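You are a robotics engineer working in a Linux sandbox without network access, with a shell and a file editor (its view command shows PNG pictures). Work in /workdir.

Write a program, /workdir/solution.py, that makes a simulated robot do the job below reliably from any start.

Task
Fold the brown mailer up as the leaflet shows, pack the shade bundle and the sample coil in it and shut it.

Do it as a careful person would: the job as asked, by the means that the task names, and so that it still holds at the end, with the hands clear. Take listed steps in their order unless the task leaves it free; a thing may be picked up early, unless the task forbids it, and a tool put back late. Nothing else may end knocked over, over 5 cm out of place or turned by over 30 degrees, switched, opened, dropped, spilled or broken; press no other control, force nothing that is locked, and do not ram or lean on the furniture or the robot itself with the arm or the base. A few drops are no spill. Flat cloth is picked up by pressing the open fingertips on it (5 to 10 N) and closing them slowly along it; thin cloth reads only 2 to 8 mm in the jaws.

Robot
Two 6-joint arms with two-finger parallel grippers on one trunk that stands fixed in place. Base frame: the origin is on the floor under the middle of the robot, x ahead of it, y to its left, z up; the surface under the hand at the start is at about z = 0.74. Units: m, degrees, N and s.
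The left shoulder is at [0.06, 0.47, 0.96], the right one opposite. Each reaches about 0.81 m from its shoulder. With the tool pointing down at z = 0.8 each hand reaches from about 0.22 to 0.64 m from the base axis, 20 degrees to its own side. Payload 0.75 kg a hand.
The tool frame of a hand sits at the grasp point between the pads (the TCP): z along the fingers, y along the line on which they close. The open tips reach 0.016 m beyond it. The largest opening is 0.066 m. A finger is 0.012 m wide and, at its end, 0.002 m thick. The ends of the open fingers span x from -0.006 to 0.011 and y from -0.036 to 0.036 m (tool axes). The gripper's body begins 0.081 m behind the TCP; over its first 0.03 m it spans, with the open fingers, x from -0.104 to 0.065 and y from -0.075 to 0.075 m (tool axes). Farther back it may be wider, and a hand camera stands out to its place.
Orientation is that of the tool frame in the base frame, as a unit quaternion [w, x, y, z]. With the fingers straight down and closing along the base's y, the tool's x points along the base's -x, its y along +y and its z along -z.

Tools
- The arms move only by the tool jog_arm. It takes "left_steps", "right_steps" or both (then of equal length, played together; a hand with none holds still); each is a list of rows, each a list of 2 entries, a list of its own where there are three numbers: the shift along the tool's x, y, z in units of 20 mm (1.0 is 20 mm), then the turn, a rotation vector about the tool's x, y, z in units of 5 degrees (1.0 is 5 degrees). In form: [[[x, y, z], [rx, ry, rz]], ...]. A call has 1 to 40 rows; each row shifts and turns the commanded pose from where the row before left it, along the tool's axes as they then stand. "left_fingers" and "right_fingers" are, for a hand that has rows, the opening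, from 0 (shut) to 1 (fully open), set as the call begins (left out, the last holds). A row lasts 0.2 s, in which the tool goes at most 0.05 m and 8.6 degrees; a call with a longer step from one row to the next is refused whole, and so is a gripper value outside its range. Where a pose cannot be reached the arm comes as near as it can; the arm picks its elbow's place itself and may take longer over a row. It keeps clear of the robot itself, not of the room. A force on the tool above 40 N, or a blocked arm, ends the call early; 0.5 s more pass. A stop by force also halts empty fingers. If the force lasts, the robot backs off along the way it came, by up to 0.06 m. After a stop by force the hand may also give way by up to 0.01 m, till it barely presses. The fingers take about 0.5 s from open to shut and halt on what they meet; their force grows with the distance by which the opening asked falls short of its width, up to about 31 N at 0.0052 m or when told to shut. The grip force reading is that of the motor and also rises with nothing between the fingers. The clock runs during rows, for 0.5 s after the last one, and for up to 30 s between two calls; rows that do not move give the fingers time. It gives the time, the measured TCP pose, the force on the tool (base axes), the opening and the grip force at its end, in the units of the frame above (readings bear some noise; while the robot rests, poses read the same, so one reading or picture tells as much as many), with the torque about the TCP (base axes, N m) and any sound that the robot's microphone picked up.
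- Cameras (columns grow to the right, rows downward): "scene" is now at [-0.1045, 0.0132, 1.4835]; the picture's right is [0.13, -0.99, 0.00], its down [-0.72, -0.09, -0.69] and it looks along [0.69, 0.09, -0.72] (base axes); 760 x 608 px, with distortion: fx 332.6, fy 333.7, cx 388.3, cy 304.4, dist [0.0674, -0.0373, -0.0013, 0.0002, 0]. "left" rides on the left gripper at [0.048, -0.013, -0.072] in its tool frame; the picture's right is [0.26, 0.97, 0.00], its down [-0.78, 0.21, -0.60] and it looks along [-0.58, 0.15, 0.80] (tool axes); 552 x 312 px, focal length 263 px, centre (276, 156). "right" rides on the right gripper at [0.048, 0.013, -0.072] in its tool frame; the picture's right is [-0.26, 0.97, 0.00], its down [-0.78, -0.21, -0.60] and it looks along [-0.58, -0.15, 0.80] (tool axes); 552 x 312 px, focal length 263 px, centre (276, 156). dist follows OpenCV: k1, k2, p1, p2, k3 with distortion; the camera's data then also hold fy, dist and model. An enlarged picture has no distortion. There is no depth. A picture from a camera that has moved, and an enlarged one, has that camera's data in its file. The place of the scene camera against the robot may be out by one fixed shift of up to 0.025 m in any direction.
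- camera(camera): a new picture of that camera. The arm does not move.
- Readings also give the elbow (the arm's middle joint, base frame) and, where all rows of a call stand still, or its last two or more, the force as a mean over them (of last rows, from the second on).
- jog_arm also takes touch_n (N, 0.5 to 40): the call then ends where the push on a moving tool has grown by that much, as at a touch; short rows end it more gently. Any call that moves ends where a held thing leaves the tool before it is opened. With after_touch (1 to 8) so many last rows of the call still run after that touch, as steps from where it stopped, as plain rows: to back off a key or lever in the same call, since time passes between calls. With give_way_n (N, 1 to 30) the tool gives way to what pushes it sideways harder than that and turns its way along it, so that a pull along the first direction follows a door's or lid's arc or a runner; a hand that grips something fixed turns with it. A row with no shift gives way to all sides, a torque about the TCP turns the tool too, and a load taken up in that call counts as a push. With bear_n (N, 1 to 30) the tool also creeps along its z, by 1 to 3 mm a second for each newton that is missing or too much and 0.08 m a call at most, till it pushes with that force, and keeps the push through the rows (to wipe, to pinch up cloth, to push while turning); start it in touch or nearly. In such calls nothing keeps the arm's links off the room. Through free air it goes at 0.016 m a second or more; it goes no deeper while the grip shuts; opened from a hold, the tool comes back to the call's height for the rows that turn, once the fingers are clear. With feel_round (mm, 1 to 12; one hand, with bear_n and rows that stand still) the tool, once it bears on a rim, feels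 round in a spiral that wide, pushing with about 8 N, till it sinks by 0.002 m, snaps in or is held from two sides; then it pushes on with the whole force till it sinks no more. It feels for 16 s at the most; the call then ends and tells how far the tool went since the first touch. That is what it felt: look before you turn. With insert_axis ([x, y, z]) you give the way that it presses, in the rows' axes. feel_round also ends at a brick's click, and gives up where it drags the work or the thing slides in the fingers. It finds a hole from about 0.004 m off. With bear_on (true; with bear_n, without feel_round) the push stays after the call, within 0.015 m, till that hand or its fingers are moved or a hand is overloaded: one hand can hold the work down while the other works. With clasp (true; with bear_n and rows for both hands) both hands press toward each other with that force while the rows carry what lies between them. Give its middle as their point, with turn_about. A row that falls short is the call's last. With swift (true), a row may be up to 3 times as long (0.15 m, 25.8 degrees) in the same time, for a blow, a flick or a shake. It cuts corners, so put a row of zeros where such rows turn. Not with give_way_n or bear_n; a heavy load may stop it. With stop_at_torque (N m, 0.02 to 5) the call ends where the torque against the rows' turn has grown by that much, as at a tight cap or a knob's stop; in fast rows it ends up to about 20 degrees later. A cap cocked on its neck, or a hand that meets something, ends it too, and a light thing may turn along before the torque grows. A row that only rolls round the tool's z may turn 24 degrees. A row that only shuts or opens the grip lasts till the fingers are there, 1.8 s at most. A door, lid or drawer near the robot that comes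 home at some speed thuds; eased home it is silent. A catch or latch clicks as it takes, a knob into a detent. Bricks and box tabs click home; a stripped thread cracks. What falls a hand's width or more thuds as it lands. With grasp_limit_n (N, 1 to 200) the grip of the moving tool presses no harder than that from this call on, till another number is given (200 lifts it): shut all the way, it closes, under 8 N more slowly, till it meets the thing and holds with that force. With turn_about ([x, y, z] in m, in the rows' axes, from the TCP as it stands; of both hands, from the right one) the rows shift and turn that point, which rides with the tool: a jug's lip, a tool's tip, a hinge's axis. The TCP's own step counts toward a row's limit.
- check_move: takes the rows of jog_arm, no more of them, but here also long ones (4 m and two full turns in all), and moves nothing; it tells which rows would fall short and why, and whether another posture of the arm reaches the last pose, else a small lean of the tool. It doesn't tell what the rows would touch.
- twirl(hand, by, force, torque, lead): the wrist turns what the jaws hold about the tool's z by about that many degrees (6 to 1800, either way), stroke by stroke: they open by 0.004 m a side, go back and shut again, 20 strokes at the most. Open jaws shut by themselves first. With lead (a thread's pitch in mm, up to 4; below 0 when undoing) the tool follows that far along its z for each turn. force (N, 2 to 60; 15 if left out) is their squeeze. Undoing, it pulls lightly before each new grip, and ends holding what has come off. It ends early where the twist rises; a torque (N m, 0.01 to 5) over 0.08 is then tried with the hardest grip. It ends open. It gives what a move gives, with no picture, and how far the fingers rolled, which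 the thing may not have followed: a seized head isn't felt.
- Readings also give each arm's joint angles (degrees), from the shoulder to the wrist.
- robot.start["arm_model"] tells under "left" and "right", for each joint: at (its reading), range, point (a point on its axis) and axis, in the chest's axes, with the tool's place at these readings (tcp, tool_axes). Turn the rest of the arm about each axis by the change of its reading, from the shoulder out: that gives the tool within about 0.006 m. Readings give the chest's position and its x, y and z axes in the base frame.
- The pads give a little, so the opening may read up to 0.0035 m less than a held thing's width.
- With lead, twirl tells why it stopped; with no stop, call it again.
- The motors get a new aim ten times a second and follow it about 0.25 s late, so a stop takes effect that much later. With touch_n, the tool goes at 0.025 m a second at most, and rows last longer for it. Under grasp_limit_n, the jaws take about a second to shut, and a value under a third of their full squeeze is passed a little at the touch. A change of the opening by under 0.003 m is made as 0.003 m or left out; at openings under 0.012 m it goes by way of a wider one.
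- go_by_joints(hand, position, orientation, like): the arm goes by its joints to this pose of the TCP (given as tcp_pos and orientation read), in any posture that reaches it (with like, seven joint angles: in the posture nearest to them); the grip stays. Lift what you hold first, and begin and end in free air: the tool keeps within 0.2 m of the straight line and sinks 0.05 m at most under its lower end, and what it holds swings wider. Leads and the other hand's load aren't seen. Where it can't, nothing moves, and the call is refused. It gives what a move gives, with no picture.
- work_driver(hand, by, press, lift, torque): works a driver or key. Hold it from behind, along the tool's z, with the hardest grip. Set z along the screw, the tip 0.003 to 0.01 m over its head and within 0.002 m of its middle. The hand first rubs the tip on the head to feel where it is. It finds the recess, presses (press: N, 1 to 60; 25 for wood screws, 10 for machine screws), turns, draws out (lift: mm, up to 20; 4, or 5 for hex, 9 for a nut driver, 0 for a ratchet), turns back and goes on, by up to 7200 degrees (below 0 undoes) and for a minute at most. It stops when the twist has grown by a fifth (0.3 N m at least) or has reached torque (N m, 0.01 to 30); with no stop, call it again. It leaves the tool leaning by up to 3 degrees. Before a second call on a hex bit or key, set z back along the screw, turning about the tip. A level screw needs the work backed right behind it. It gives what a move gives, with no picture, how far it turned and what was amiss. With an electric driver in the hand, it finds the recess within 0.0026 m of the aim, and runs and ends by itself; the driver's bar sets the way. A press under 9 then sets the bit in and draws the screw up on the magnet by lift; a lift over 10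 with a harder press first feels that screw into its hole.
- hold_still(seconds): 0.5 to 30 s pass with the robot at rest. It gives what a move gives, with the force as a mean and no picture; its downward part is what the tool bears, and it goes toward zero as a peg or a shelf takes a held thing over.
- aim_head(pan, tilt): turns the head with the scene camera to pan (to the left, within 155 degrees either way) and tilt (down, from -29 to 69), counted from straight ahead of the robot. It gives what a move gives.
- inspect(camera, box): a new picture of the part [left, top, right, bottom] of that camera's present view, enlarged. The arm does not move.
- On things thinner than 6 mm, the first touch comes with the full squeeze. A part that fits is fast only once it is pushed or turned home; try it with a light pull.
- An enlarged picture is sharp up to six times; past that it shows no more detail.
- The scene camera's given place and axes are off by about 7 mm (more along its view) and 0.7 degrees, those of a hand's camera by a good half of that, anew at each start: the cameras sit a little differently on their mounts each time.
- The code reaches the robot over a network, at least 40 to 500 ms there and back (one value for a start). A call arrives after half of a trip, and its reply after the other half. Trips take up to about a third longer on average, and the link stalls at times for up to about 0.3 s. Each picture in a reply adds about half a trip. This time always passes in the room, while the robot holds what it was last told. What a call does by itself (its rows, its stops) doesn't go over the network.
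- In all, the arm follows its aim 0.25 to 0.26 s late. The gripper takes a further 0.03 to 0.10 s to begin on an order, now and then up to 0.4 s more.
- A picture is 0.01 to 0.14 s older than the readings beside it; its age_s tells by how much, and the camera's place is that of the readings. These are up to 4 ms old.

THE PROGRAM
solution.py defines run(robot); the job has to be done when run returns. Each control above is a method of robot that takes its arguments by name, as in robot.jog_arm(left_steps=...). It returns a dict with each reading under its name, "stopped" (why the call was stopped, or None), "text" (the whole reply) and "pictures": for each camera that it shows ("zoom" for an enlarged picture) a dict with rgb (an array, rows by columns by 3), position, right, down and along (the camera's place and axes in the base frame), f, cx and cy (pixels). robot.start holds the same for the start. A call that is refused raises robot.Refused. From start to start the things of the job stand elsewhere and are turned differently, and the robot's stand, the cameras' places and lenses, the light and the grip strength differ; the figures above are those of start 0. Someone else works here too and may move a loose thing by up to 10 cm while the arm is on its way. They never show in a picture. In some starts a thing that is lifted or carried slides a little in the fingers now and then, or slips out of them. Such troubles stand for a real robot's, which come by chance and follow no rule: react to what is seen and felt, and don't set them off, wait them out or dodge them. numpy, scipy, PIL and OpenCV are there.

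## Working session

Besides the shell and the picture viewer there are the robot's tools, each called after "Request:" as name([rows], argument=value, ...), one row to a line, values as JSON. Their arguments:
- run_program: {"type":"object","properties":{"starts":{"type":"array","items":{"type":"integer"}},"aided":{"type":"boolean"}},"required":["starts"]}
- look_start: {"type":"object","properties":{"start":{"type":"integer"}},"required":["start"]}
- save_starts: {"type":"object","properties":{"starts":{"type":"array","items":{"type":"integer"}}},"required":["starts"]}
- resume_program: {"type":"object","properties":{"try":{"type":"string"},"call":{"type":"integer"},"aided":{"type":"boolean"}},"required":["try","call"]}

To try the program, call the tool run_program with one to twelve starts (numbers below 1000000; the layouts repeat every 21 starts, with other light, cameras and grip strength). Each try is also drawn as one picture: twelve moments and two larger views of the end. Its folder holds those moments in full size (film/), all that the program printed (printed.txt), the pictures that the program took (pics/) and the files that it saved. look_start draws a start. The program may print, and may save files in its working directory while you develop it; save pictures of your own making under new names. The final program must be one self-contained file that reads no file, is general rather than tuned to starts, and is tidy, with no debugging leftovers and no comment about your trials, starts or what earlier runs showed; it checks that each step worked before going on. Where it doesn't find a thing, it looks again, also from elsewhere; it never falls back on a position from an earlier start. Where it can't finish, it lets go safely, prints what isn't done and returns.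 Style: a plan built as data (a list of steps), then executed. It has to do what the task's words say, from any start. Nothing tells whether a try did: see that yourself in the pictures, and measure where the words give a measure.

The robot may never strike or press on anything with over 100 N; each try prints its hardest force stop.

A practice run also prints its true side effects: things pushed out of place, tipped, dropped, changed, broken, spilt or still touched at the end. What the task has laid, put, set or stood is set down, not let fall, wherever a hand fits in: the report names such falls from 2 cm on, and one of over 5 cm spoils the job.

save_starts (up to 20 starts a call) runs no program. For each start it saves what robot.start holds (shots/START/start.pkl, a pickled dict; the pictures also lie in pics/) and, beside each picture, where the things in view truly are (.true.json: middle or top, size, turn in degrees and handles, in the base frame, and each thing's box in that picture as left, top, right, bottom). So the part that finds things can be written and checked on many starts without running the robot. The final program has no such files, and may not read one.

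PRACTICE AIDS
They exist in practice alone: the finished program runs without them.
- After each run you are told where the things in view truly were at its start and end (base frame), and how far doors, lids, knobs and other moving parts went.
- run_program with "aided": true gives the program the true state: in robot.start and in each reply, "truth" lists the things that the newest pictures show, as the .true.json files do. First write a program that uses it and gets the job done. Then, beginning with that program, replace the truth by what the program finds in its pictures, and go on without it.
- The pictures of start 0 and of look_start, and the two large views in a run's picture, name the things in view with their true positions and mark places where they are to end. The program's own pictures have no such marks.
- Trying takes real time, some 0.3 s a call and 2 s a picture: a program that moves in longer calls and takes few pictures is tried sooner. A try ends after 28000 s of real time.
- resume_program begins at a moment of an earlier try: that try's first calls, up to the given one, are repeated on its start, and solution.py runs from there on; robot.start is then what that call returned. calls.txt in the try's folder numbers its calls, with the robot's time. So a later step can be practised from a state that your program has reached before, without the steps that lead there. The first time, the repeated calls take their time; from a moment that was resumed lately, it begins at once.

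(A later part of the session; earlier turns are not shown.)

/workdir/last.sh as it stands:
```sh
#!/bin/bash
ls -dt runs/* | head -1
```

```bash
cd /workdir; sed -n 1,300p src/f_steps.py
```

```text
# ---------------------------------------------------------------- steps

# Fingertip place, lean, tilt and camera side of the left hand for its pictures of the blank; the right hand mirrors them.
VIEWPOINTS = [((.36, .05, .88), (0, 1), 0, (-1, 0, 0)), ((.36, .02, .81), (0, 1), 10, (0, -1, 0)),
              ((.37, .04, .81), (0, 1), 10, (1, 0, 0)), ((.33, .04, .81), (0, 1), 10, (0, 1, 0)),
              ((.37, .04, .80), (0, 1), 42, (0, -1, 0)), ((.33, .12, .81), (1, 1), 30, (-1, 0, 0))]


def sight_blank(job):
    view = job.zoom((.38, 0, TABLE), .8)
    blank = anywhere(Mailer(.42, 0, 0), view.misfit)
    return blank if fit_scene_camera(blank, view)[1] > SURE else None


def find_blank(job):
    job.park()
    for arm in (job.left, job.right):
        job.rig.anchor(arm)
    for pan, tilt in ((0, 55), (15, 50), (-15, 50)):
        job.rig.call('aim_head', pan=pan, tilt=tilt)
        job.scene = job.rig.call('camera', camera='scene')['pictures']['scene']
        job.mailer = sight_blank(job)
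        if job.mailer:
            return


def calibrate(job):
    """Uses the flat blank as a target to find the errors of both arms and of all three cameras."""
    shots, before = [], job.mailer
    for arm in (job.left, job.right):
        mirror = np.array([1, arm.sign, 1])
        for place, lean, tilt, face in VIEWPOINTS:
            job.rig.swing({arm: (place * mirror, tool(lean * mirror[:2], tilt, face * mirror))}, {arm: 1})
            job.rig.grip({arm: 1})
            shots.append(job.shoot(arm))
        job.park(arm)
    job.mailer = sight_blank(job)
    if not (job.mailer and lies_at(job.mailer, before, .007, 2.5)):
        raise Trouble('the blank has moved')
    blank, mounts, hands_met = fit_hands(shots, before)
    error, scene_met = fit_scene_camera(blank, job.zoom(before.at(0, 60), .62))
    if min(hands_met, scene_met) < .75:
        raise Trouble('the pictures do not agree')
    job.mailer, job.seen, job.mounts, job.scene_error = blank, blank, mounts, error
    for arm in (job.left, job.right):
        arm.planned = arm.planned + mounts[arm.side][0] - arm.bias
        arm.bias = mounts[arm.side][0]


def between(a, b, share, pivot=(0, 45), lead=2):
    """The mailer a share of the way from place a to place b, turning about a point of its own."""
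    yaw = a['yaw'] + share * wrap(b['yaw'] - a['yaw'])
    place = a.at(*pivot) + min(1, lead * share) * (b.at(*pivot) - a.at(*pivot)) - turn(UP * np.radians(yaw)) @ [*pivot, 0] / 1e3
    return a.changed({'x': place[0], 'y': place[1], 'yaw': yaw})


def crosswise(mailer):
    """The nearer of the two places where the blank lies with its lid toward one arm and its front toward the other."""
    side = 1 if abs(wrap(mailer['yaw'])) <= 90 else -1
    return Mailer(WORK_X, -.045 * side, 90 - 90 * side)


def slide_blank(job):
    """Presses both shut hands on the flat blank and slides it as far toward the goal as they reach."""
    spots = np.array([(x, y, 0) for x in range(-195, 196, 15) for y in range(-85, 240, 15)
                      if abs(y) < 30 or abs(x) < 62 or abs(x) < 76 and y < 190], float)
    path = [between(job.mailer, crosswise(job.mailer), share) for share in np.linspace(0, 1, 13)]
    places = np.array([m.at(0, 0) + spots @ m.axes.T / 1e3 for m in path])
    fine = [(places[..., 0] > .27) & (np.linalg.norm(places[..., :2] - [.06, .47 * s], axis=2) < .57)
            & (places[..., 1] * s > -.05) for s in (1, -1)]
    apart = places[:, :, None] - places[:, None]
    pairs = fine[0][:, :, None] & fine[1][:, None] & (apart[..., 1] > .12) & (np.linalg.norm(apart, axis=3) > .16)
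    reach = np.cumprod(pairs, 0).sum(0)
    if reach.max() < 2:
        raise Trouble('the blank is out of reach')
    offcentre = np.linalg.norm(spots - [0, 45, 0], axis=1) ** 2
    stance = np.minimum(np.linalg.norm(apart[0], axis=2), .24) - (offcentre[:, None] + offcentre) / 1e6
    best = np.unravel_index(np.argmax(reach + 20 * stance * (reach > 1)), reach.shape)
    ways, above = {}, {}
    for arm, spot in zip((job.left, job.right), best):
        R, track = tool((0, arm.sign), 15, (0, -arm.sign, 0)), places[:reach[best], spot] + UP * .004
        drag = [(p, R, 4 * unit(p - before + 1e-6) - 10 * UP) for before, p in zip(track, track[1:])]
        arm.point, above[arm] = TIP, (track[0] + UP * .06, R)
        ways[arm] = [(track[0] + UP * .01, R), (track[0], R, -10 * UP), *drag, (track[-1] + UP * .005, R), (track[-1] + UP * .08, R)]
    job.rig.swing(above, {job.left: 0, job.right: 0})
    job.rig.move(ways, step=.012)
    job.mailer = path[reach[best] - 1]


def press(job, arm, spot, R, force, aside=0):
    """Sets shut fingertips on a spot of the mailer, coming down aside of it, and leaves them pressing there."""
    arm.point = TIP
    job.rig.swing({arm: (spot + aside + UP * .1, R)}, {arm: 0})
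    job.rig.move({arm: [(spot + aside + UP * .01, R), (spot + UP * .006, R), (spot, R), (spot, R, force)]}, step=.015)


def withdraw(job, *arms):
    """Takes the force off and draws the hands back along their fingers, then upward."""
    ways = {}
    for arm in arms:
        p, R = arm.aim
        ways[arm] = [(p, R), (p - R[:, 2] * .03, R), (p - R[:, 2] * .05 + UP * max(.02, TABLE + .09 - p[2]), R)]
    job.rig.move(ways)


def pry(job, arm, crease, length, face, top, force):
    """Presses a finger pad against a flat panel's edge and lifts it by friction until its crease takes a set."""
    R, out = tool(crease.out, 5, face), crease.out
    arm.finger(R, out, .055)
    job.rig.swing({arm: (crease.at(0, length + 12, 40), R)}, {arm: .055 / .066})
    for down in (8, 10, 12, 10):
        job.rig.move({arm: [(crease.at(0, length + 10, 10), R), (crease.at(0, length + 6), R), (crease.at(0, length + 6), R, -down * UP)]
                      + [(crease.at(0, length), R, -z * UP - x * out) for z, x in ((down, 14), (down + 7, 7), (down, 14), (4, force))]}, .008)
        contact = np.linalg.norm(arm.tip - crease.point)
        for angles in ((1, 3, 5, 8, 12, 16, 20), range(25, top + 1, 5)):
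            job.rig.move({arm: [(crease.at(t, length), crease.turned(np.clip(t - 4, 0, 17)) @ R, crease.way(t, -force, min(t, 4)))
                                for t in angles]}, .004)
            held = np.linalg.norm(arm.tip - crease.point) > contact - .004
            if not held:
                break
        job.rig.move({arm: [arm.aim, (crease.at(angles[-1], length + 28), R)]})
        if held:
            return
    raise Trouble('the edge slips off the finger')


def bend(job, arm, crease, R, radius, start, goal):
    """Pushes a wall over past upright, slowly where its ears resist, and holds it there so that the crease sets."""
    def pushed(angle, force):
        return crease.at(angle, radius, -3), R, crease.way(angle, 0, force)
    job.rig.move({arm: [pushed(t, np.interp(t, (40, 141), (2, 11))) for t in np.linspace(start, 141, 5)]}, .01, pause=2)
    force = 11
    for _ in range(14):
        if crease.angle(arm.tip) > goal:
            break
        force += 2 * (np.linalg.norm(arm.force) < 21)
        job.rig.move({arm: [pushed(crease.angle(arm.tip) + 6, force)]}, .01)
        job.rig.call('hold_still', seconds=8)
    job.rig.call('hold_still', seconds=20)
    job.rig.move({arm: [(crease.at(t, 47, -3), R) for t in (125, 100, 66)]})


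def raise_front(job):
    m = job.mailer
    holder, worker = job.toward(m.way(0, 1))
    near = -25 * holder.sign
    press(job, holder, m.at(near, 25, 3), tool(m.way(0, 1), 42, m.way(0, -1)), m.way(0, -5, -22))
    if m['front'] < 20:
        pry(job, worker, Crease(m.at(near, -51.5), m.way(0, -1)), 57.2, m.way(near, 0), 50, 15)
    crease = Crease(m.at(near, -51.5, 1.4), m.way(0, -1))
    R = tool(m.way(.35 * holder.sign, -1), 36, m.way(near, 0))
    worker.point = TIP
    job.rig.swing({worker: (crease.at(0, 90, 45), R)}, {worker: 0})
    job.rig.move({worker: [(crease.at(0, 70, 7), R), (crease.at(9, 54), R)]}, .012)
    bend(job, worker, crease, R, 47, 40, 139)
    job.rig.move({worker: [(crease.at(66, 110), R)]})
    withdraw(job, holder)
    job.expect({'front': 84})


def lift_back(job):
    """Tips the blank up by its front wall, takes the tuck flap's edge as it rises, and swings lid and back wall up by it."""
    m = job.mailer
    worker, holder = job.toward(m.way(0, 1))
    crease, hinge, face = Crease(m.at(0, 51.5, 1.4), m.way(0, 1)), Crease(m.at(0, -51.5), m.way(0, -1)), m.way(-worker.sign, 0)

    def pinch(angle, slope, radius):
        return crease.at(angle, radius) + crease.way(slope, .0415, 0), tool(crease.out, 90 - slope, face)
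    R = tool(crease.out, 42, face)
    worker.finger(R, crease.out, .04)
    pinch_front(job, holder, 0, 0)
    upright = holder.aim
    job.rig.swing({worker: (m.at(0, 310, 50), R)}, {worker: .04 / .066})
    job.rig.move({worker: [(m.at(0, 300, 25), R), (m.at(0, 275, 7), R)]})
    job.rig.move({holder: [(hinge.at(t, 38) + UP * .005, hinge.turned(t - 90) @ upright[1]) for t in (78, 65, 52, 41)]}, pause=2)
    job.rig.move({worker: [(m.at(0, 250, 8), R)]}, .01)
    job.rig.move({holder: [upright]})
    let_go(job, holder)
    press(job, holder, m.at(0, -17, 3), tool(-crease.out, 22, crease.out), m.way(0, 9, -23), m.way(0, .025))
    worker.finger(R, crease.out, .024)
    job.rig.move({worker: [(m.at(0, 248, 20), R), pinch(8, 48, 158.5)]}, .01, grip={worker: .024 / .066})
    worker.point = TIP
    job.rig.move({worker: [pinch(8, 48, 158.5)]}, .005, grip={worker: 0}, pause=3)
    job.rig.move({worker: [pinch(a, np.interp(a, (45, 100), (50, 77)), np.interp(a, (0, 30), (158.5, 152))) for a in range(20, 101, 10)]
                  + [pinch(a, np.interp(a, (50, 100), (58, 77)), 153) for a in (85, 68, 50)]}, .015)
    job.rig.move({worker: [pinch(50, 58, 153), (m.at(0, 205, 190), worker.aim[1])]}, grip={worker: .5})
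    withdraw(job, holder)
    job.expect({'front': 70, 'back': 42})


def raise_back(job):
    m = job.mailer
    worker, holder = job.toward(m.way(0, 1))
    crease = Crease(m.at(0, 51.5, 1.4), m.way(0, 1))
    press(job, holder, m.at(0, -17, 3), tool(-crease.out, 22, crease.out), m.way(0, 5, -22), m.way(0, .025))
    R = tool(crease.out, 44, -crease.out)
    job.rig.swing({worker: (m.at(0, 250, 170), R)}, {worker: 0})
    job.rig.move({worker: [(m.at(0, 240, 12), R), (m.at(0, 135, 12), R)]})
    bend(job, worker, crease, R, 52, 65, 154)
    job.rig.move({worker: [(m.at(0, 135, 15), R), (m.at(0, 245, 15), R), (m.at(0, 255, 150), R)]})
    withdraw(job, holder)
    job.expect({'back': 89, 'lid': -38, 'left back ear': -36, 'right back ear': -36})


def pinch_front(job, arm, x, lean):
    """Takes the front wall between the fingers from above, x mm from its middle, and holds it upright."""
    m = job.mailer
    side = m.way(-arm.sign, 0)
    R, arm.point = tool(side, lean, -side), TIP
    spot = m.at(x, -51.5 - 36 * cos(m['front']), 2 + 36 * sin(m['front']))
    job.rig.swing({arm: (spot - R[:, 2] * .035 + UP * .06, R)}, {arm: .7})
    job.rig.move({arm: [(spot - R[:, 2] * .035, R), (spot, R)]}, .015)
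    job.rig.grip({arm: 0})
    job.rig.move({arm: [(m.at(x, -51.5, 38), R)]})


def let_go(job, arm):
    job.rig.move({arm: [arm.aim]}, grip={arm: .5}, pause=2)
    withdraw(job, arm)


def carry_box(job, arm, goal):
    m, (p, R) = job.mailer, arm.aim
    path = [between(m, goal, share, (0, 0), 1) for share in np.linspace(0, 1, 7)]
    way = [(k.at(*m.local(p)) + UP * .004, k.axes @ m.axes.T @ R) for k in path]
    job.rig.move({arm: way + [(way[-1][0] - UP * .004, way[-1][1])]}, .015)
    job.mailer = path[-1].changed({'front': max(m['front'], 84)})


def face_robot(job):
    arm = job.toward(job.mailer.way(0, -1))[0]
    pinch_front(job, arm, 28 * arm.sign, 0)
    carry_box(job, arm, FACING)
    let_go(job, arm)


def hands_off(job):
    if job.holder:
        arm, job.holder = job.holder, None
        let_go(job, arm)
        job.park(arm)
        job.look()


def hold_box(job, arm):
    """Has the arm hold the mailer down by its front wall, if it does not do so yet."""
    if job.holder is not arm:
        hands_off(job)
        pinch_front(job, arm, -42 * arm.sign, 33)
        if not lies_at(job.mailer, FACING, .005, 2):
            carry_box(job, arm, FACING)
        bear_down(job, arm)
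        job.holder = arm
        job.expect({'front': 89})
        job.look()


def bear_down(job, arm):
    p, R = arm.aim
    job.rig.move({arm: [(p, R, -14 * UP), (p + job.mailer.way(0, -.002), R, job.mailer.way(0, -2, -14))]})


def fold_ear(job, arm, wall):
    hold_box(job, job.other(arm))
    m, s = job.mailer, -arm.sign
    y, start = -1 if wall == 'front' else 1, m[f'{arm.side} {wall} ear']
    crease, side = Crease(m.at(90 * s, 51.5 * y, 1.4), m.way(0, y)), m.way(s, 0)
    slope, way = 86 if wall == 'front' else 89, []
    for t in [start - 35, *np.linspace(start, 152, 7)]:
        height, radius, tilt = np.interp(t, (-40, 0, 60), (28, 22, 15)), 37 if t >= start else 43, np.interp(t, (-40, 30), (50, 44))
        lean = side * cos(t / 10) - m.way(0, max(y, -.5)) * sin(t / 10)
        way.append((crease.at(slope, height, radius * sin(t)) + side * radius * cos(t) / 1e3, tool(lean, tilt, m.way(0, np.clip(t / 200, 0, .6) if y > 0 else 0) - lean),
                    np.clip(t / 60, 0, 2.5) * (crease.way(slope, 0, cos(t)) - side * sin(t))))
    arm.point = TIP
    p, R, _ = way[0]
    job.rig.swing({arm: (p + side * .06 + UP * .06, R)}, {arm: 0})
    job.rig.move({arm: [(p + side * .05, R), way[0]]})
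    job.rig.move({arm: way[1:]}, .01, pause=15)
    job.rig.move({arm: [w[:2] for w in way[-2:-5:-1]] + [(way[-4][0] + side * .06 + UP * .02, way[-4][1])]})
    job.expect({f'{arm.side} {wall} ear': 90})


def right_back(job):
    """Nudges the back wall upright from behind, on a side whose wall still lies flat."""
    arm = job.right if job.mailer['right outer'] < 20 else job.left
    hold_box(job, job.other(arm))
    m, s = job.mailer, -arm.sign
    R, arm.point = tool(m.way(s, 0), 48, m.way(-s, 0)), TIP
    job.rig.swing({arm: (m.at(200 * s, 70, 70), R)}, {arm: 0})
    job.rig.move({arm: [(m.at(160 * s, 76, 22), R), (m.at(81 * s, 73, 21), R), (m.at(81 * s, 60, 21), R),
                        (m.at(81 * s, 57, 21), R, m.way(-3 * s, -6))]}, .015, pause=20)
    job.rig.move({arm: [(m.at(83 * s, 64, 21), R), (m.at(160 * s, 66, 22), R), (m.at(190 * s, 50, 70), R)]})
    job.done.add('nudged')
    job.expect({'back': max(m['back'], 87)})


def lift_side(job, arm):
    """Tips the mailer up by its front wall so that the other hand's fingertips get under the flat side wall."""
    m, s, holder = job.mailer, -arm.sign, job.other(arm)
    R, arm.point, grasp, before = tool(m.way(s, 0), 42, m.way(0, -1)), TIP, holder.aim, holder.tip
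```

```bash
cd /workdir; sed -n 300,600p src/f_steps.py; cat src/g_plan.py
```

```text
    R, arm.point, grasp, before = tool(m.way(s, 0), 42, m.way(0, -1)), TIP, holder.aim, holder.tip
    job.rig.swing({arm: (m.at(238 * s, -12, 70), R)}, {arm: 0})
    job.rig.move({arm: [(m.at(238 * s, -12, 7), R)], holder: [(grasp[0] + UP * .036, grasp[1])]})
    job.rig.move({arm: [(m.at(210 * s, -12, 7), R)]}, .01)
    job.rig.move({arm: [(m.at(204 * s, -6, 16), R)], holder: [grasp]})
    bear_down(job, holder)
    job.mailer = m.plus('xy', holder.tip - before)


def roll_side(job, arm):
    """Raises the side wall, rolls it over the ears with one finger on either side, and wipes its tab into the slot."""
    hold_box(job, job.other(arm))
    job.done.discard('nudged')
    s, job.rig.heard = -arm.sign, ''
    outer, rolled = job.mailer[arm.side + ' outer'], job.mailer[arm.side + ' top'] + job.mailer[arm.side + ' inner']
    flat = job.mailer.on(arm.side + ' inner', 215 * s, 0)[2] < TABLE + .025 and rolled < 50
    if flat:
        lift_side(job, arm)
    m = job.mailer
    crease, face = Crease(m.at(93.3 * s, -3, 1.4), m.way(s, 0)), m.way(0, -1)

    def spot(outer, rolled, along):
        return crease.at(outer, 59) + crease.way(outer + rolled / 2, .0068, 0) + crease.way(outer + rolled, along, -3) / 1e3

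    def hand(lean):
        return turn(np.cross(UP, face) * np.radians(10 - max(lean, 0) / 4.2)) @ tool(crease.out, lean, face)
    stages = [(60, 38, 16, 42), (72, 44, 36, 42), (84, 52, 56, 40), (90, 66, 64, 35), (90, 84, 64, 28), (90, 103, 58, 18),
              (90, 122, 48, 8), (90, 140, 39, 0)]
    if outer + rolled > 235:
        stages = []
        arm.finger(hand(-4), crease.out, .039)
        job.rig.swing({arm: (m.at(100 * s, -3, 85), hand(-4))}, {arm: .6})
    elif rolled > 50:
        stages = stages[4:]
        arm.finger(hand(38), crease.out, .064)
        job.rig.swing({arm: (crease.at(outer, 85, -25) + UP * .05, hand(38))}, {arm: .97})
        job.rig.move({arm: [(crease.at(outer, 70, -22), hand(38)), (crease.at(outer, 48, -5), hand(38)), (crease.at(80, 46, -2), hand(33))]})
    else:
        if not flat:
            arm.point, under = TIP, spot(outer, rolled, 57) - crease.way(73, .015, 0)
            job.rig.swing({arm: (under + crease.out * .04 + UP * .04, hand(42))}, {arm: 0})
            job.rig.move({arm: [(under + crease.out * .03, hand(42)), (under, hand(42))]})
        job.rig.move({arm: [(spot(a, b, 57) - crease.way(73, .015, 0), hand(42), crease.way(a + b, 0, 1.5))
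                            for a, b in ((20, 20), (35, 28), (45, 32)) if a + b > min(outer + rolled, 70)]}, .012)
    for outer, rolled, gap, lean in stages:
        arm.finger(hand(lean), -crease.out, gap / 1e3)
        job.rig.move({arm: [(spot(outer, rolled, 40), hand(lean), crease.way(outer + rolled, 0, 2.5))]}, .012, grip={arm: gap / 66})
    for gap, z in ((35, 19), (31, 10), (20, 10), (9, 12)):
        arm.finger(hand(-4), crease.out, gap / 1e3)
        job.rig.move({arm: [(m.at(95.5 * s, -3, z), hand(-4))]}, .012, grip={arm: gap / 66 if gap > 10 else 0}, pause=2)
    job.rig.grip({arm: 0}, 11)
    height = arm.tip[2]
    for force in range(12, 41, 4):
        job.rig.move({arm: [(*arm.aim, -force * UP)]}, pause=1)
        if 'click' in job.rig.heard or arm.tip[2] < height - .005 or np.linalg.norm(arm.force) > 26:
            break
    job.rig.move({arm: [(arm.aim[0] - UP * .003, arm.aim[1])]})
    job.rig.grip({arm: .17})
    let_go(job, arm)
    job.done.add(f'rolled {arm.side}')
    job.expect({f'{arm.side} {panel}': angle for panel, angle in
                (('outer', 90), ('top', 79), ('inner', 101), ('front ear', 90), ('back ear', 90))})


def seat_side(job, arm):
    """Presses the top of the rolled side wall until its tab clicks home in the slot."""
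    hold_box(job, job.other(arm))
    m, s = job.mailer, -arm.sign
    R, arm.point = tool(m.way(s, 0), 3, m.way(-s, 0)), TIP
    job.rig.swing({arm: (m.at(87 * s, 0, 110), R)}, {arm: 0})
    job.rig.move({arm: [(m.at(87 * s, 0, 68), R), (m.at(87 * s, 0, 62), R), (m.at(87 * s, 0, 62), R, -26 * UP)]}, pause=4)
    withdraw(job, arm)
    job.done.remove(f'rolled {arm.side}')
    if 'click' not in job.rig.heard:
        raise Trouble('the tab did not click')
    job.done.add(f'locked {arm.side}')
    job.expect({arm.side + ' top': 88, arm.side + ' inner': 91})


def grasp_axes(arm, spot, faces):
    """The most upright tool axes with which the arm reaches a spot, the camera side toward one of faces."""
    for tilt in range(0, 31, 3):
        options = []
        for face in faces:
            R = tool(arm.chain.points[0] - spot, tilt, face)
            q = arm.chain.posture(spot - R @ TIP - UP * .02, R)
            if q is not None:
                options.append((abs(q[5]), R))
        if options:
            return min(options, key=lambda option: option[0])[1]
    raise Trouble(f'the {arm.side} arm cannot reach its place')


def pick_up(job, name, seen):
    """Grasps the bundle or the coil, after a close look at it, and lifts it just off the table."""
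    arm = job.toward(seen.spot)[0]
    for _ in range(4):
        aimed, way = seen, np.array([cos(seen.yaw), sin(seen.yaw), 0])
        R, arm.point = grasp_axes(arm, seen.spot + UP * .007, (way, -way) if name == 'bundle' else ((0, -arm.sign, 0), (-1, 0, 0))), TIP
        job.rig.swing({arm: (seen.spot + UP * .107 + R[:, 0] * .03, R)}, {arm: 1})
        seen = locate(job.hand_picture(arm), name)
        if not seen or seen.whole and np.linalg.norm(seen.spot - aimed.spot) < .025:
            break
    if not (seen and seen.whole):
        raise Trouble(f'the {name} is not where it was seen')
    if name == 'bundle':
        R = turn(UP * np.radians(wrap(seen.yaw - aimed.yaw, 180))) @ R
    job.rig.move({arm: [(seen.spot + UP * .037, R), (seen.spot + UP * .007, R)]}, .015)
    job.rig.grip({arm: 0}, 14)
    job.rig.carrier = arm
    job.rig.move({arm: [(seen.spot + UP * .019, R)]})
    if abs(arm.gap + .002 - GOODS[name].width) > .005:
        raise Trouble(f'the {name} is not between the fingers')
    return arm


def set_down(job, arm, floor, R):
    job.rig.move({arm: [(floor + UP * .015, R)]})
    job.rig.move({arm: [(floor + UP * .007, R, -2 * UP)]}, .005)
    job.rig.carrier = None
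    job.rig.grip({arm: min(1, (arm.gap + .006) / .066)})


def room_at(mailer, places):
    """How far each place is from where the blank and the hands will sweep."""
    swept = np.vstack([rims(between(mailer, crosswise(mailer), share), UP * 2)[0][::3, :2] for share in np.linspace(0, 1, 13)])
    offset = np.abs(places - [WORK_X, 0])
    return np.min([np.linalg.norm(places[:, None] - swept, axis=2).min(1) - .01, np.linalg.norm(offset, axis=1) - .26,
                   np.max(offset - [.09, .39], 1)], 0)


def make_room(job, name):
    """Notes that a good lies out of the way, or else moves it to the nearest place that does."""
    seen = job.find(name)
    places = np.array([seen.spot[:2]] + [(x, np.copysign(y, seen.spot[1])) for x in np.arange(.48, .57, .01) for y in np.arange(.28, .41, .01)])
    room = room_at(job.mailer, places) - GOODS[name].length / 2 - .004
    if room[0] > min(0, room.max() - .015):
        job.done.add('room for ' + name)
        return
    floor = np.r_[places[np.argmax(np.minimum(room, .02) - .02 * np.linalg.norm(places - places[0], axis=1))], TABLE]
    arm = pick_up(job, name, seen)
    R = arm.aim[1]
    set_down(job, arm, floor, R)
    job.rig.move({arm: [(floor + UP * .067, R)]})


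def pack(job, name):
    hands_off(job)
    arm, m = pick_up(job, name, job.find(name)), job.mailer
    R = tool(m.way(0, -1), 4, m.way(arm.sign, 0))
    job.rig.swing({arm: (m.at(-260 * arm.sign, -20, 22), R)})
    job.rig.move({arm: [(m.at(-190 * arm.sign, -15, 24), R), (m.at(-180 * arm.sign, -15, 86), R), (m.at(0, -5, 86), R), (m.at(0, 1, 75), R)]})
    set_down(job, arm, m.at(0, 1) + UP * GOODS[name].floor, R)
    job.rig.move({arm: [(m.at(0, 0, 75), R), (m.at(0, -25, 130), R), (m.at(-200 * arm.sign, -40, 150), R)]})


def fold_tuck(job, arm):
    """Takes the tuck flap by its side edge and rolls it over."""
    hold_box(job, job.other(arm))
    s = -arm.sign

    def hold(lid, tuck, x=50):
        m = job.mailer.changed({'lid': lid, 'tuck': tuck})
        return m.on('tuck', x * s, 238), pointing(m.along('tuck', -s, -.1), m.along('tuck', 0, 1))
    lid, tuck, arm.point = job.mailer['lid'], job.mailer['tuck'], TIP
    job.rig.swing({arm: hold(lid, tuck, 150)}, {arm: .7})
    job.rig.move({arm: [hold(lid, tuck)]})
    job.rig.grip({arm: 0})
    job.rig.move({arm: [hold(lid + t / 20, t) for t in range(15, 121, 15)]}, pause=25)
    job.rig.move({arm: [hold(lid + t / 20, t) for t in (90, 62)]})
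    job.rig.move({arm: [arm.aim, hold(lid + 3, 62, 150)]}, grip={arm: .3}, pause=1)
    job.expect({'tuck': 62})


def fold_wing(job, arm):
    """Takes a wing by its corner and rolls it over."""
    hold_box(job, job.other(arm))
    s, wing, arm.point = -arm.sign, arm.side + ' wing', TIP

    def hold(angle, depth=0):
        m = job.mailer.changed({wing: angle})
        R = pointing(m.along(wing, -s, -.68), m.along(wing, 0, -1))
        return m.on(wing, 112 * s, 162) + R[:, 2] * depth, R
    start = job.mailer[wing]
    job.rig.swing({arm: hold(start, -.06)}, {arm: .7})
    job.rig.move({arm: [hold(start)]})
    job.rig.grip({arm: 0})
    job.rig.move({arm: [hold(t) for t in np.linspace(start, 113, 9)]}, pause=15)
    job.rig.move({arm: [hold(t) for t in (100, 80, 62)]})
    job.rig.move({arm: [hold(62), hold(62, -.05)]}, grip={arm: .3}, pause=1)
    job.expect({wing: 62})


def crease_wing(job, arm):
    """Squeezes a wing flat against the lid, so that it springs back no farther than upright."""
    hold_box(job, job.other(arm))
    m, s = job.mailer, -arm.sign
    R, arm.point = pointing(m.along('lid', -s, -.45), m.along('lid', 0, -1)), TIP

    def spot(x, z=3):
        return m.on('lid', x * s, 162 + .45 * (x - 45), z)
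    job.rig.swing({arm: (spot(150), R)}, {arm: .85})
    job.rig.move({arm: [(spot(100, 4) - m.along('lid', 0, .015), R), (spot(70, 4), R, m.way(-1.5 * s, 0)), (spot(47), R, m.way(-s, 0))]}, .012)
    job.rig.move({arm: [(spot(47), R)]}, grip={arm: 0}, pause=5)
    job.rig.call('hold_still', seconds=2.5)
    job.rig.grip({arm: .85})
    job.rig.move({arm: [(spot(70), R), (spot(150), R)]})
    job.expect({arm.side + ' wing': 95})


def shut_lid(job, arm):
    """Draws the lid down with one finger while the other turns the tuck flap in behind the front wall."""
    hands_off(job)
    m, s = job.mailer, -arm.sign
    holder = job.other(arm)
    press(job, holder, m.at(-87.5 * s, 18, 62), tool(m.way(-s, 0), 42, m.way(0, -1)), m.way(3 * s, 0, -20))

    def hand(tilt):
        return turn(m.way(1, 0) * np.radians(tilt)) @ tool(m.way(s, 0), 15, m.way(s, 0))

    def on_lid(lid, depth, back=0):
        return m.changed({'lid': lid}).on('lid', 0, 210 - depth, -1.4 - back)

    def behind(lid, back=0):
        return on_lid(lid, 0) + m.way(0, 1 + back, -17) / 1e3, hand(0)

    def drawn(lid):
        return on_lid(lid, 16), hand(min(0, 5 - lid / 4)), m.changed({'lid': lid}).along('lid', 0, 0, 2)

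    def straddle(lid, tuck):
        far, k = on_lid(lid, 36), m.changed({'lid': lid, 'tuck': tuck})
        _, y, z = (far - k.on('tuck', 0, 246, -1.4)) @ m.axes
        R, gap = hand(np.degrees(np.arctan2(z, y))), min(np.hypot(y, z), .066)
        arm.finger(R, m.way(0, 1), gap)
        job.rig.move({arm: [(far, R, m.way(0, (tuck - 70) / 40, -2.5))]}, .01, grip={arm: gap / .066})
    start = m['lid']
    p, R = behind(start, 14)
    arm.finger(R, m.way(0, 1), .066)
    job.rig.swing({arm: (p + UP * .08 + m.way(.03 * s, 0), tool(m.way(s, 0), 30, m.way(s, 0)))}, {arm: 1})
    for way in ([(p, R), *[behind(t) for t in np.linspace(start, start / 2, 3)]], [behind(start / 4), behind(0)],
                [drawn(10), drawn(20)], [drawn(30), drawn(40), drawn(50), (on_lid(50, 28), hand(-8), -3 * UP)]):
        job.rig.move({arm: way}, .012)
        if holder.tip[2] < TABLE + .056:
            raise Trouble('the holding hand slipped off the side wall')
    for lid, tuck in ((50, 66), (50, 80), (50, 94), (50, 106), (52, 118), (60, 118), (68, 117)):
        straddle(lid, tuck)
    R = hand(0)
    job.rig.move({arm: [(on_lid(72, 36), hand(18), -5 * UP), (on_lid(76, 36), R, -6 * UP)]}, .01)
    arm.finger(R, m.way(0, 1), .06)
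    job.rig.move({arm: [(on_lid(78, 30), R, -6 * UP)]}, .01, grip={arm: .06 / .066})
    job.rig.move({arm: [(on_lid(84, 30), R, -8 * UP), (on_lid(90, 30), R, -12 * UP), (on_lid(92, 30), R, -20 * UP)]}, .005, pause=5)
    job.rig.call('hold_still', seconds=10)
    withdraw(job, job.left, job.right)
    job.expect({'lid': 90, 'tuck': 90})


def lower_load(job):
    """Lowers what a hand still carries until it rests on something."""
    arm, job.rig.carrier = job.rig.carrier, None
    p, R = arm.aim
    while arm.gap > .012 and p[2] > TABLE + .011 and arm.tip[2] < p[2] + .004:
        p = p - UP * .004
        job.rig.move({arm: [(p, R)]})


def recover(job):
    """Opens the fingers and draws the hands clear of the mailer, the holding one last."""
    if job.rig.carrier:
        lower_load(job)
    for arm in sorted((job.left, job.right), key=lambda arm: arm is job.holder):
        if arm.aim[0][2] < TABLE + .22:
            job.rig.move({arm: [arm.aim]}, grip={arm: np.clip(arm.gap / .066 + .25, 0, 1)}, pause=2)
            withdraw(job, arm)
        job.rig.anchor(arm)
    job.holder = None
    review(job)


def review(job):
    job.park()
    if job.mounts:
        job.look()


# ---------------------------------------------------------------- the plan

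Step = namedtuple('Step', 'goal act details done tries', defaults=(4,))


def make_plan(job):
    """Stages of steps in the leaflet's order. A step names its goal, the act that achieves it, and how that is checked."""
    left, right = job.left, job.right

    def past(panel, angle):
        return lambda: job.mailer[panel] > angle

    def noted(fact):
        return lambda: fact in job.done

    def rolled(arm):
        return (job.done & {f'rolled {arm.side}', f'locked {arm.side}'} and job.mailer[arm.side + ' outer'] > 80
                and job.mailer[arm.side + ' top'] + job.mailer[arm.side + ' inner'] > 168)

    def upright():
        return job.mailer['back'] > (82 if 'nudged' in job.done else 87.5) or job.mailer['right outer'] > 80

    def ears(arm):
        return [Step(f'fold in the {arm.side} {wall} ear', fold_ear, (arm, wall), past(f'{arm.side} {wall} ear', 60))
                for wall in ('front', 'back')]

    def side_wall(arm):
        return [Step(f'roll the {arm.side} side wall over', roll_side, (arm,), partial(rolled, arm), 6),
                Step(f'lock the {arm.side} side wall', seat_side, (arm,), noted(f'locked {arm.side}'))]

    def wing(arm):
        name = arm.side + ' wing'
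        return [Step(f'fold the {name}', fold_wing, (arm,), past(name, 50)),
                Step(f'crease the {name}', crease_wing, (arm,), past(name, 87))]

    def packing(name):
        return Step(f'pack the {name}', pack, (name,), lambda: name in job.packed)
    face = Step('turn the mailer to face the robot', face_robot, (), lambda: job.holder or lies_at(job.mailer, FACING, .04, 12))
    return [
        [Step('find the blank', find_blank, (), lambda: job.mailer),
         Step('calibrate the arms', calibrate, (), lambda: job.mounts)],
        [*(Step(f'move the {name} out of the way', make_room, (name,), noted('room for ' + name), 6) for name in GOODS),
         Step('lay the blank crosswise', slide_blank, (),
              lambda: job.mailer['front'] > 30 or lies_at(job.mailer, crosswise(job.mailer), .012, 6), 10),
         Step('fold up the front wall', raise_front, (), past('front', 55)),
         Step('lift the back wall', lift_back, (), past('back', 30)),
         Step('fold up the back wall', raise_back, (), past('back', 78))],
        [face, *ears(left), *ears(right), Step('set the back wall upright', right_back, (), upright, 8),
         *side_wall(right), *side_wall(left)],
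        [face, *map(packing, GOODS)],
        [face, Step('fold the tuck flap', fold_tuck, (right,), past('tuck', 50)), *wing(right), *wing(left)],
        [Step('shut the lid', shut_lid, (left,), past('lid', 86))]]


def carry_out(job, step):
    """Does a step and looks at the outcome. Tells whether the robot is still able to go on."""
    try:
        step.act(job, *step.details)
        review(job)
        return True
    except Trouble as trouble:
        print(f'Could not {step.goal}: {trouble}')
    for _ in range(3):
        try:
            recover(job)
            return True
        except Trouble as trouble:
            print(f'Could not recover: {trouble}')
    return False


def complete(job, stage):
    """Works on the first step of a stage that does not hold until all do. Returns the step that it gave up on, if any."""
    tries = Counter()
    while True:
        step = next((step for step in stage if not step.done()), None)
        if step is None or tries[step.goal] == step.tries:
            return step
        tries[step.goal] += 1
        if not carry_out(job, step):
            return step


def run(robot):
    job = Job(robot)
    for stage in make_plan(job):
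        failed = complete(job, stage)
        if failed:
            print(f'Not done: {failed.goal}, and all that follows it.')
            carry_out(job, Step('let go of the mailer', hands_off, (), None))
            return
```

```bash
cd /workdir; cat dev/dbg2.py; cat dev/mk.py; cat log.sh; cat dev/sum.py; ./log.sh runs/088_start20 | cut -c1-220 | head -120
```

```text
import pickle,base64,traceback,copy
np.set_printoptions(precision=1,suppress=True,linewidth=200)
_LOG=globals().get('LOGFILE') or open('log.txt','w')
def print(*a):
    _LOG.write(' '.join(str(x) for x in a)+'\n'); _LOG.flush()
NAMES={'front':'front wall','back':'back wall','lid':'lid','tuck':'tuck flap'}; SHORT={'front':'F','back':'B','lid':'Lid','tuck':'T'}
for _s in SIDES:
    for _a,_b,_k in(('front ear','front ear','fe'),('back ear','back ear','be'),('outer','outer wall','o'),('top','wall top','t'),('inner','inner wall','i'),('wing','lid wing','w')):
        NAMES[_s+' '+_a]=_s+' '+_b; SHORT[_s+' '+_a]=_s[0].upper()+_k
def true_mailer(r,m):
    T={t['name']:t for t in r.get('truth',[])}; m=m or Mailer(0,0,0); c={}
    for k,n in NAMES.items():
        if 'brown mailer '+n in T: c[k]=T['brown mailer '+n]['now']
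    if 'brown mailer' in T:
        b=T['brown mailer']; c.update(x=b['centre'][0],y=b['centre'][1],yaw=b['yaw'],tilt=b['tilt'])
        if 'brown mailer right outer wall' in T and 'brown mailer left outer wall' in T:
            d=np.subtract(T['brown mailer right outer wall']['pivot'],T['brown mailer left outer wall']['pivot']); c['yaw']=np.degrees(np.arctan2(d[1],d[0]))
    if GAUGE and 'x' in c:
        mine,true=GAUGE; p=mine.at(*true.local(np.array([c['x'],c['y'],TABLE]))); c.update(x=p[0],y=p[1],yaw=c['yaw']+wrap(mine['yaw']-true['yaw']))
    return m.changed(c)
GAUGE=[]
def show(m): return 'M(%.0f,%.0f,%.1f%s) '%(m['x']*1e3,m['y']*1e3,m['yaw'],' t%.0f'%m['tilt'] if m.state.get('tilt') else '')+' '.join('%s=%.0f'%(k,m[n]) for n,k in SHORT.items() if abs(m[n])>.9)
REC=[]
_call=Rig.call
def call(self,name,**k):
    r=_call(self,name,**k); self.n=getattr(self,'n',0)+1; self.last=r
    self.true=true_mailer(r,getattr(self,'true',None)) if 'truth' in r else getattr(self,'true',None)
    for t in r.get('truth',[]):
        if t['name'] in('shade bundle','sample coil'): self.job.__dict__.setdefault('true_things',{})[t['name'].split()[1]]=(*t['centre'][:2],t['yaw'],t['centre'][2],t.get('tilt'))
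    if name=='jog_arm':
        for a in self.arms.values():
            rr=k.get(a.side+'_steps')
            if rr: REC.append((self.n,a.side,a.planned-a.bias,a.q,a.drift,a.chain.weight(a.planned),a.push,sum(np.abs(x).max()<1e-6 for x in rr),len(rr),a.force,a.chain.inverse(*a.command,a.q)))
    snd=[l for l in r['text'].split('\n') if l and not l.startswith(('left_','right_','time_s','chest','head pan','taken','left joints','right joints','stops so far')) and 'times; it has' not in l]
    if snd and name not in('camera','inspect'): print('  [%d]'%self.n,' | '.join(snd)[:200])
    if name=='jog_arm' and self.job.mailer:
        m=self.true or self.job.mailer; o=''
        for a in self.arms.values():
            if a.side+'_steps' in k or np.abs(a.push).max()>1: o+='%s %s e%s F%s '%(a.side[0],((a.tip-m.at(0,0))@m.axes*1e3).round().astype(int),((a.tip-a.aim[0])@m.axes*1e3).round().astype(int),(a.force@m.axes).round().astype(int))
        print(('[%d]' if getattr(self,'verbose',0) else '~[%d]')%self.n,' '.join(o.split()),show(m))
    return r
Rig.call=call
_move=Rig.move
def move(self,ways,step=.02,grip=None,pause=0):
    if getattr(self,'verbose',0)<2: return _move(self,ways,step,grip,pause)
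    for i in range(min(len(w) for w in ways.values())): _move(self,{a:[w[i]] for a,w in ways.items()},step,grip if i==0 else None)
Rig.move=move
def snap(job,w=150,at=(0,20,30)):
    c=job.scene; u,v=project(c,job.mailer.at(*at)[None])[0]
    return job.rig.call('inspect',camera='scene',box=[int(u-w/2),int(v-w*.4),int(u+w/2),int(v+w*.4)])
LOOKS=[]
def keep(kind,job,cam,**k):
    LOOKS.append(dict(kind=kind,n=job.rig.n,step=getattr(job,'goal',''),camera={**cam,'rgb':cv2.imencode('.jpg',cam['rgb'],[1,97])[1]},true=job.rig.true and job.rig.true.state,things=dict(getattr(job,'true_things',{})),guess=job.mailer and job.mailer.state,before=job.seen and job.seen.state,**k))
def differs(m,t):
    d=t.local(m.at(0,0)); return 'e(%.1f %.1f %.1f) '%(d[0],d[1],wrap(m['yaw']-t['yaw']))+' '.join('%s~%.0f'%(k,m[n]) for n,k in SHORT.items() if abs(m[n]-t[n])>(2.5 if n=='back' else 4 if n=='lid' else 22 if 'ear' in n else 8))
_refine=refine
def refine(m,view):
    r=_refine(m,view); JOB.met=r[1]; keep('look',JOB,view.camera,found=r[0].state,met=r[1])
    if r[1]<=SURE: print('   !! poor look %.2f'%r[1],show(r[0]))
    return r
_fit_hands=fit_hands
def fit_hands(shots,blank):
    JOB.shots=shots; r=_fit_hands(shots,blank); t=JOB.rig.true; print('   cal %.2f'%r[2],t and differs(r[0],t),[np.degrees(r[1][s][0]) for s in SIDES])
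    if t: GAUGE[:]=r[0],t
    return r
_locate=locate
def locate(picture,name,floor=TABLE):
    r=_locate(picture,name,floor)
    if floor==TABLE:
        keep('find' if isinstance(picture,View) else 'near',JOB,picture.camera,name=name); t=getattr(JOB,'true_things',{}).get(name)
        print('   see',name,r and (r.spot[:2]*1e3,round(r.yaw),bool(r.whole)),t and np.array(t[:3])*[1e3,1e3,1])
    return r
class AidedJob(Job):
    def look(self):
        Job0.look(self); t=self.rig.true
        print('[%d] look %.2f'%(self.rig.n,self.met),*((differs(self.mailer,t),show(t)) if t else (show(self.mailer),)),*sorted(self.packed))
Job0=Job
def save(job,i):
    shots=job.__dict__.pop('shots',None)
    if shots: pickle.dump([(s.arm.side,s.picture.camera,s.reading,s.q) for s in shots],open('shots.pkl','wb'))
    plain=lambda o,skip:{k:v for k,v in vars(o).items() if k not in skip}
    d=dict(job=plain(job,('rig','left','right','mailer','holder','seen')),gauge=[g.state for g in GAUGE],holder=job.holder and job.holder.side,mailer=job.mailer and job.mailer.state,true=job.rig.true and job.rig.true.state,n=job.rig.n,arms={s:plain(a,('chain',)) for s,a in job.rig.arms.items()},chains={s:vars(a.chain) for s,a in job.rig.arms.items()})
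    d['job']={k:({**v,'rgb':None} if k=='scene' and v else v) for k,v in d['job'].items()}
    pickle.dump(d,open('state_%s.pkl'%i,'wb'))
def load(job,d):
    vars(job).update(d['job']); job.mailer=job.seen=Mailer(0,0,0,d['mailer']); GAUGE[:]=[Mailer(0,0,0,g) for g in d.get('gauge',[])]; job.scene['rgb']=np.zeros((608,760,3),np.uint8); job.rig.n=d['n']; job.rig.true=d['true'] and Mailer(0,0,0,d['true']); job.holder=job.rig.arms.get(d.get('holder'))
    for s,a in job.rig.arms.items(): vars(a).update(d['arms'][s]); vars(a.chain).update(d['chains'][s])
_carry=carry_out
class Enough(BaseException): pass
def carry_out(job,step):
    if any(s.startswith('until:') and s[6:] in step.goal for s in STEPS): raise Enough
    job.goal=step.goal; print('==',job.rig.n,step.goal); job.rig.verbose=max([0]+[s.count('!') for s in STEPS if s.startswith('v:') and s[2:].strip('!') in step.goal])
    r=_carry(job,step); save(job,job.rig.n); return r
_run=run
def run(robot):
    global Job,JOB
    JOB=job=AidedJob(robot); job.rig.job=job; job.rig.n=0; job.rig.true=None; Job=lambda r:job
    if STATE: load(job,pickle.loads(base64.b64decode(STATE)))
    try:
        for s in STEPS:
            if s=='plan': _run(robot)
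            elif not s.startswith(('until:','v:')):
                job.rig.verbose=s.count('!'); s=s.strip('!'); print('==',s); eval(s if '(' in s else s+'(job)',{**globals(),'job':job}); save(job,job.rig.n); print('   saved',job.rig.n)
    except Enough: print('enough',job.rig.n)
    except Exception: print(traceback.format_exc()[-500:])
    pickle.dump(LOOKS,open('looks.pkl','wb'))
    if not hasattr(robot,'fake'): robot.aim_head(pan=150,tilt=0); robot.camera(camera='scene')
"""mk.py [RUN:CALL] step step ... -> solution.py (dev build)"""
import sys,glob,base64,os
a=sys.argv[1:]; state=''
if ':' in a[0] and a[0][0].isdigit():
    r,n=a.pop(0).split(':'); d=glob.glob('/workdir/runs/%03d_*'%int(r.split('_')[0]) if '_' not in r else '/workdir/runs/'+r)[0]; state=base64.b64encode(open('%s/state_%s.pkl'%(d,n),'rb').read()).decode(); print('resume',d[9:],n)
s=''.join(open(f).read() for f in sorted(glob.glob('/workdir/src/[a-g]_*.py')))+open('/workdir/dev/dbg2.py').read()
if os.path.exists('/workdir/dev/x.py'): s+=open('/workdir/dev/x.py').read()
open('/workdir/solution.py','w').write(s+'\nSTEPS=%r\nSTATE=%r\n'%(a,state))
#!/bin/sh
# log.sh [dir...] prints logs, leaving out angles that did not change from the line before
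[ $# -eq 0 ] && set -- $(/workdir/last.sh)
python3 - "$@" <<'P'
import sys,re,os
A,B=map(int,os.environ.get('V','0:0').split(':'))
for d in sys.argv[1:]:
  print('####',d); prev={}
  for l in open(d+'/log.txt'):
    l=l.rstrip(); n=re.match(r' *[~=]* ?\[?(\d+)[\] ]',l); cur_n=int(n.group(1)) if n and l[0] in '~=[ ' else globals().get('cur_n',0)
    if l[:1]=='~' and not B or B and not A<=cur_n<=B: continue
    if 'M(' in l:
        head,rest=l.split('M(',1); pose,rest=rest.split(')',1)
        cur=dict(re.findall(r'(\w+)=(-?\d+)',rest)); out=[]
        for k in {**prev,**cur}:
            v=int(cur.get(k,0))
            if k not in prev or abs(v-prev[k])>1 or 'look' in head and v!=prev[k]: out.append('%s=%d'%(k,v)); prev[k]=v
        l=head+'M('+pose+') '+' '.join(out)
    print(l[:220])
P
"""sum.py RUN : one-paragraph summary of each start of a run: repeated steps, troubles, last state"""
import sys,glob,re,collections
for d in sorted(glob.glob('/workdir/runs/%03d_*'%int(sys.argv[1])),key=lambda d:int(d.split('start')[1])):
    L=open(d+'/log.txt').read().split('\n'); c=collections.Counter(re.sub(r'== \d+ ','',l) for l in L if l.startswith('== '))
    print('##',d[14:],'again:',{k:v for k,v in c.items() if v>1})
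    last=''
    for l in L:
        if l.startswith('== '): last=l
        if re.search('Could not|Error|Not done|stopped in|thud|!!',l) and 'left the tool' not in l: print('   ',last,'|',l.strip()[:170])
    print('   ',last,'|',([l for l in L if 'M(' in l] or [''])[-1][:230])
#### runs/088_start20
== 0 find the blank
== 6 calibrate the arms
   cal 0.88 e(-5.2 4.2 -1.1)  [array([-0.7, -0.3, -0. ,  4.4, -1. ,  0.3]), array([-1.1, -0.3,  0.7,  0.3,  2.1,  0.8])]
[48] look 0.92 e(-0.1 -0.1 0.0)  M(436,86,114.9) 
== 48 move the bundle out of the way
   see bundle (array([ 532.8, -277.2]), 62, True) [ 542. -272.   63.]
[52] look 0.92 e(-0.1 -0.1 0.0)  M(436,86,114.9) 
== 52 move the coil out of the way
   see coil (array([583.8, 278.6]), 15, True) [589. 289. 139.]
[56] look 0.92 e(-0.1 -0.0 0.0)  M(436,86,114.9) 
== 56 lay the blank crosswise
[60] look 0.92 e(-0.4 -0.4 0.6)  M(365,53,157.9) 
== 60 lay the blank crosswise
[64] look 0.92 e(-0.5 0.1 0.1)  M(361,47,172.9) 
== 64 lay the blank crosswise
[68] look 0.91 e(-0.9 0.2 0.6)  M(363,46,177.9) 
== 68 fold up the front wall
[84] look 0.75 e(0.1 0.1 -0.2)  M(365,45,177.9) F=85 Lfe=-8 Rfe=-8
== 84 lift the back wall
[104] look 0.78 e(-0.2 1.0 0.4)  M(363,47,176.9) F=73 Lfe=-5 B=38 T=2
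== 104 fold up the back wall
[125] look 0.76 e(-1.6 -0.0 -0.0)  M(363,48,176.9) F=72 Rfe=-7 B=90 T=1 Lid=-39 Lbe=-38 Rbe=-38
== 125 turn the mailer to face the robot
[134] look 0.79 e(-0.6 1.0 0.5)  M(362,4,-90.5) F=85 B=87
== 134 fold in the left front ear
[140] look 0.79 e(-0.8 1.5 0.3)  M(362,4,-90.1) F=88 B=86
[146] look 0.84 e(-0.6 0.9 -0.0)  M(360,4,-89.2) Lfe=88
== 146 fold in the left back ear
[152] look 0.83 e(-0.1 1.1 -0.1)  M(359,4,-89.2) F=89 Lfe=70 B=80 Lbe=90
== 152 fold in the right front ear
[156] look 0.83 e(0.2 0.4 0.3)  M(359,4,-89.5) F=85
[163] look 0.83 e(-0.1 1.2 0.4)  M(364,2,-89.5) F=89 Rbe=-34
[169] look 0.87 e(-0.1 0.5 0.5)  M(362,2,-90.1) Rfe=88
== 169 fold in the right back ear
[175] look 0.82 e(-0.1 1.1 0.4)  M(360,2,-90.5) Rfe=70 B=78 Rbe=90
== 175 set the back wall upright
[180] look 0.83 e(-0.2 1.5 0.3)  M(359,3,-89.5) B=91 Rw=1
== 180 roll the right side wall over
  [196] stopped in row 3 (right hand): the held thing left the tool; the commanded pose is now the measured one
  [200] stopped in row 3 (right hand): the held thing left the tool; the commanded pose is now the measured one
  [210] heard: click
[216] look 0.81 e(-0.2 1.9 -0.1)  M(360,5,-89.1) Rfe=89 B=88 Rbe=89 Ro=90 Rt=81 Ri=98
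== 216 lock the right side wall
[221] look 0.83 e(-0.9 1.8 -0.1)  M(360,4,-89.1) Rt=89 Ri=90
== 221 roll the left side wall over
[225] look 0.82 e(-0.9 2.3 0.3)  M(359,4,-89.5) 
[232] look 0.83 e(-0.3 2.1 0.1)  M(362,-0,-89.5 t1) F=90 B=89 Ri=91
[265] look 0.78 e(-0.4 2.4 0.7)  M(359,-2,-91.1) F=89 Lfe=90 Lo=90 Lt=78 Li=101
== 265 lock the left side wall
  [267] heard: click
[270] look 0.79 e(-0.4 1.8 -0.3)  M(359,-2,-90.1) Lfe=89 Lbe=89 Lt=88 Li=91
== 270 pack the bundle
[274] look 0.81 e(-0.9 1.8 0.2)  M(359,-3,-90.5) Ri=90
   see bundle (array([ 532.6, -276.8]), 63, True) [ 542. -272.   63.]
   see bundle (array([ 534.1, -280. ]), 62, True) [ 542. -272.   63.]
[289] look 0.80 e(-0.9 2.1 0.2)  M(358,-3,-90.5) 
== 289 pack the coil
   see coil (array([583.6, 277.5]), 26, True) [589. 289. 139.]
   see coil (array([591.9, 281.5]), 170, True) [589. 289. 139.]
[304] look 0.82 e(-0.8 1.6 0.3)  M(358,-3,-90.5) 
== 304 fold the tuck flap
[311] look 0.82 e(-0.7 2.7 -0.2)  M(363,-0,-89.1 t1) F=90
[320] look 0.83 e(0.1 1.5 0.3)  M(362,2,-89.1) F=89 B=90 T=62 Lid=-37 Rw=-1 Ri=91
== 320 fold the right wing
[328] look 0.81 e(-0.5 1.8 0.7)  M(361,2,-89.1) B=89 Lid=-39 Rw=62
== 328 crease the right wing
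[336] look 0.79 e(-0.2 1.7 0.3)  M(360,2,-89.1) B=90 Lid=-44 Rw=99 Rt=88
== 336 fold the left wing
[340] look 0.78 e(-0.1 1.9 -0.0)  M(360,3,-89.2) Lid=-43
[346] look 0.78 e(-0.0 1.9 -0.4)  M(360,4,-88.1 t1) F=90
[354] look 0.79 e(-0.8 1.6 -0.1)  M(359,2,-89.1) F=89 B=89 Lid=-42 Lw=62
== 354 crease the left wing
[362] look 0.78 e(-0.0 1.4 -0.3)  M(358,2,-89.1) B=90 Lid=-44 Lw=100
== 362 shut the lid
[366] look 0.73 e(0.2 2.5 0.4)  M(357,2,-89.5) 
[387] look 0.87 e(-0.4 1.8 0.2)  M(357,1,-89.5) B=91 T=88 Lid=91 Lbe=90 Rbe=90 Rt=95 Ri=84 Li=92 Lw=99
```

```bash
cd /workdir; ls runs/088_start20 runs/088_start20/film | head -70; cat runs/088_start20/printed.txt | tail -20; tail -3 runs/088_start20/calls.txt
```

```text
runs/088_start20:
calls.txt
film
film.png
log.txt
looks.pkl
pics
printed.txt
shots.pkl
solution.py
state_104.pkl
state_125.pkl
state_134.pkl
state_146.pkl
state_152.pkl
state_169.pkl
state_175.pkl
state_180.pkl
state_216.pkl
state_221.pkl
state_265.pkl
state_270.pkl
state_289.pkl
state_304.pkl
state_320.pkl
state_328.pkl
state_336.pkl
state_354.pkl
state_362.pkl
state_387.pkl
state_48.pkl
state_52.pkl
state_56.pkl
state_6.pkl
state_60.pkl
state_64.pkl
state_68.pkl
state_84.pkl

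runs/088_start20/film:
00_0s.png
01_33s.png
02_71s.png
03_94s.png
04_145s.png
05_216s.png
06_317s.png
07_458s.png
08_631s.png
09_748s.png
10_878s.png
11_987s.png
385 980.2 s jog_arm
386 986.3 s jog_arm
387 986.5 s inspect
```

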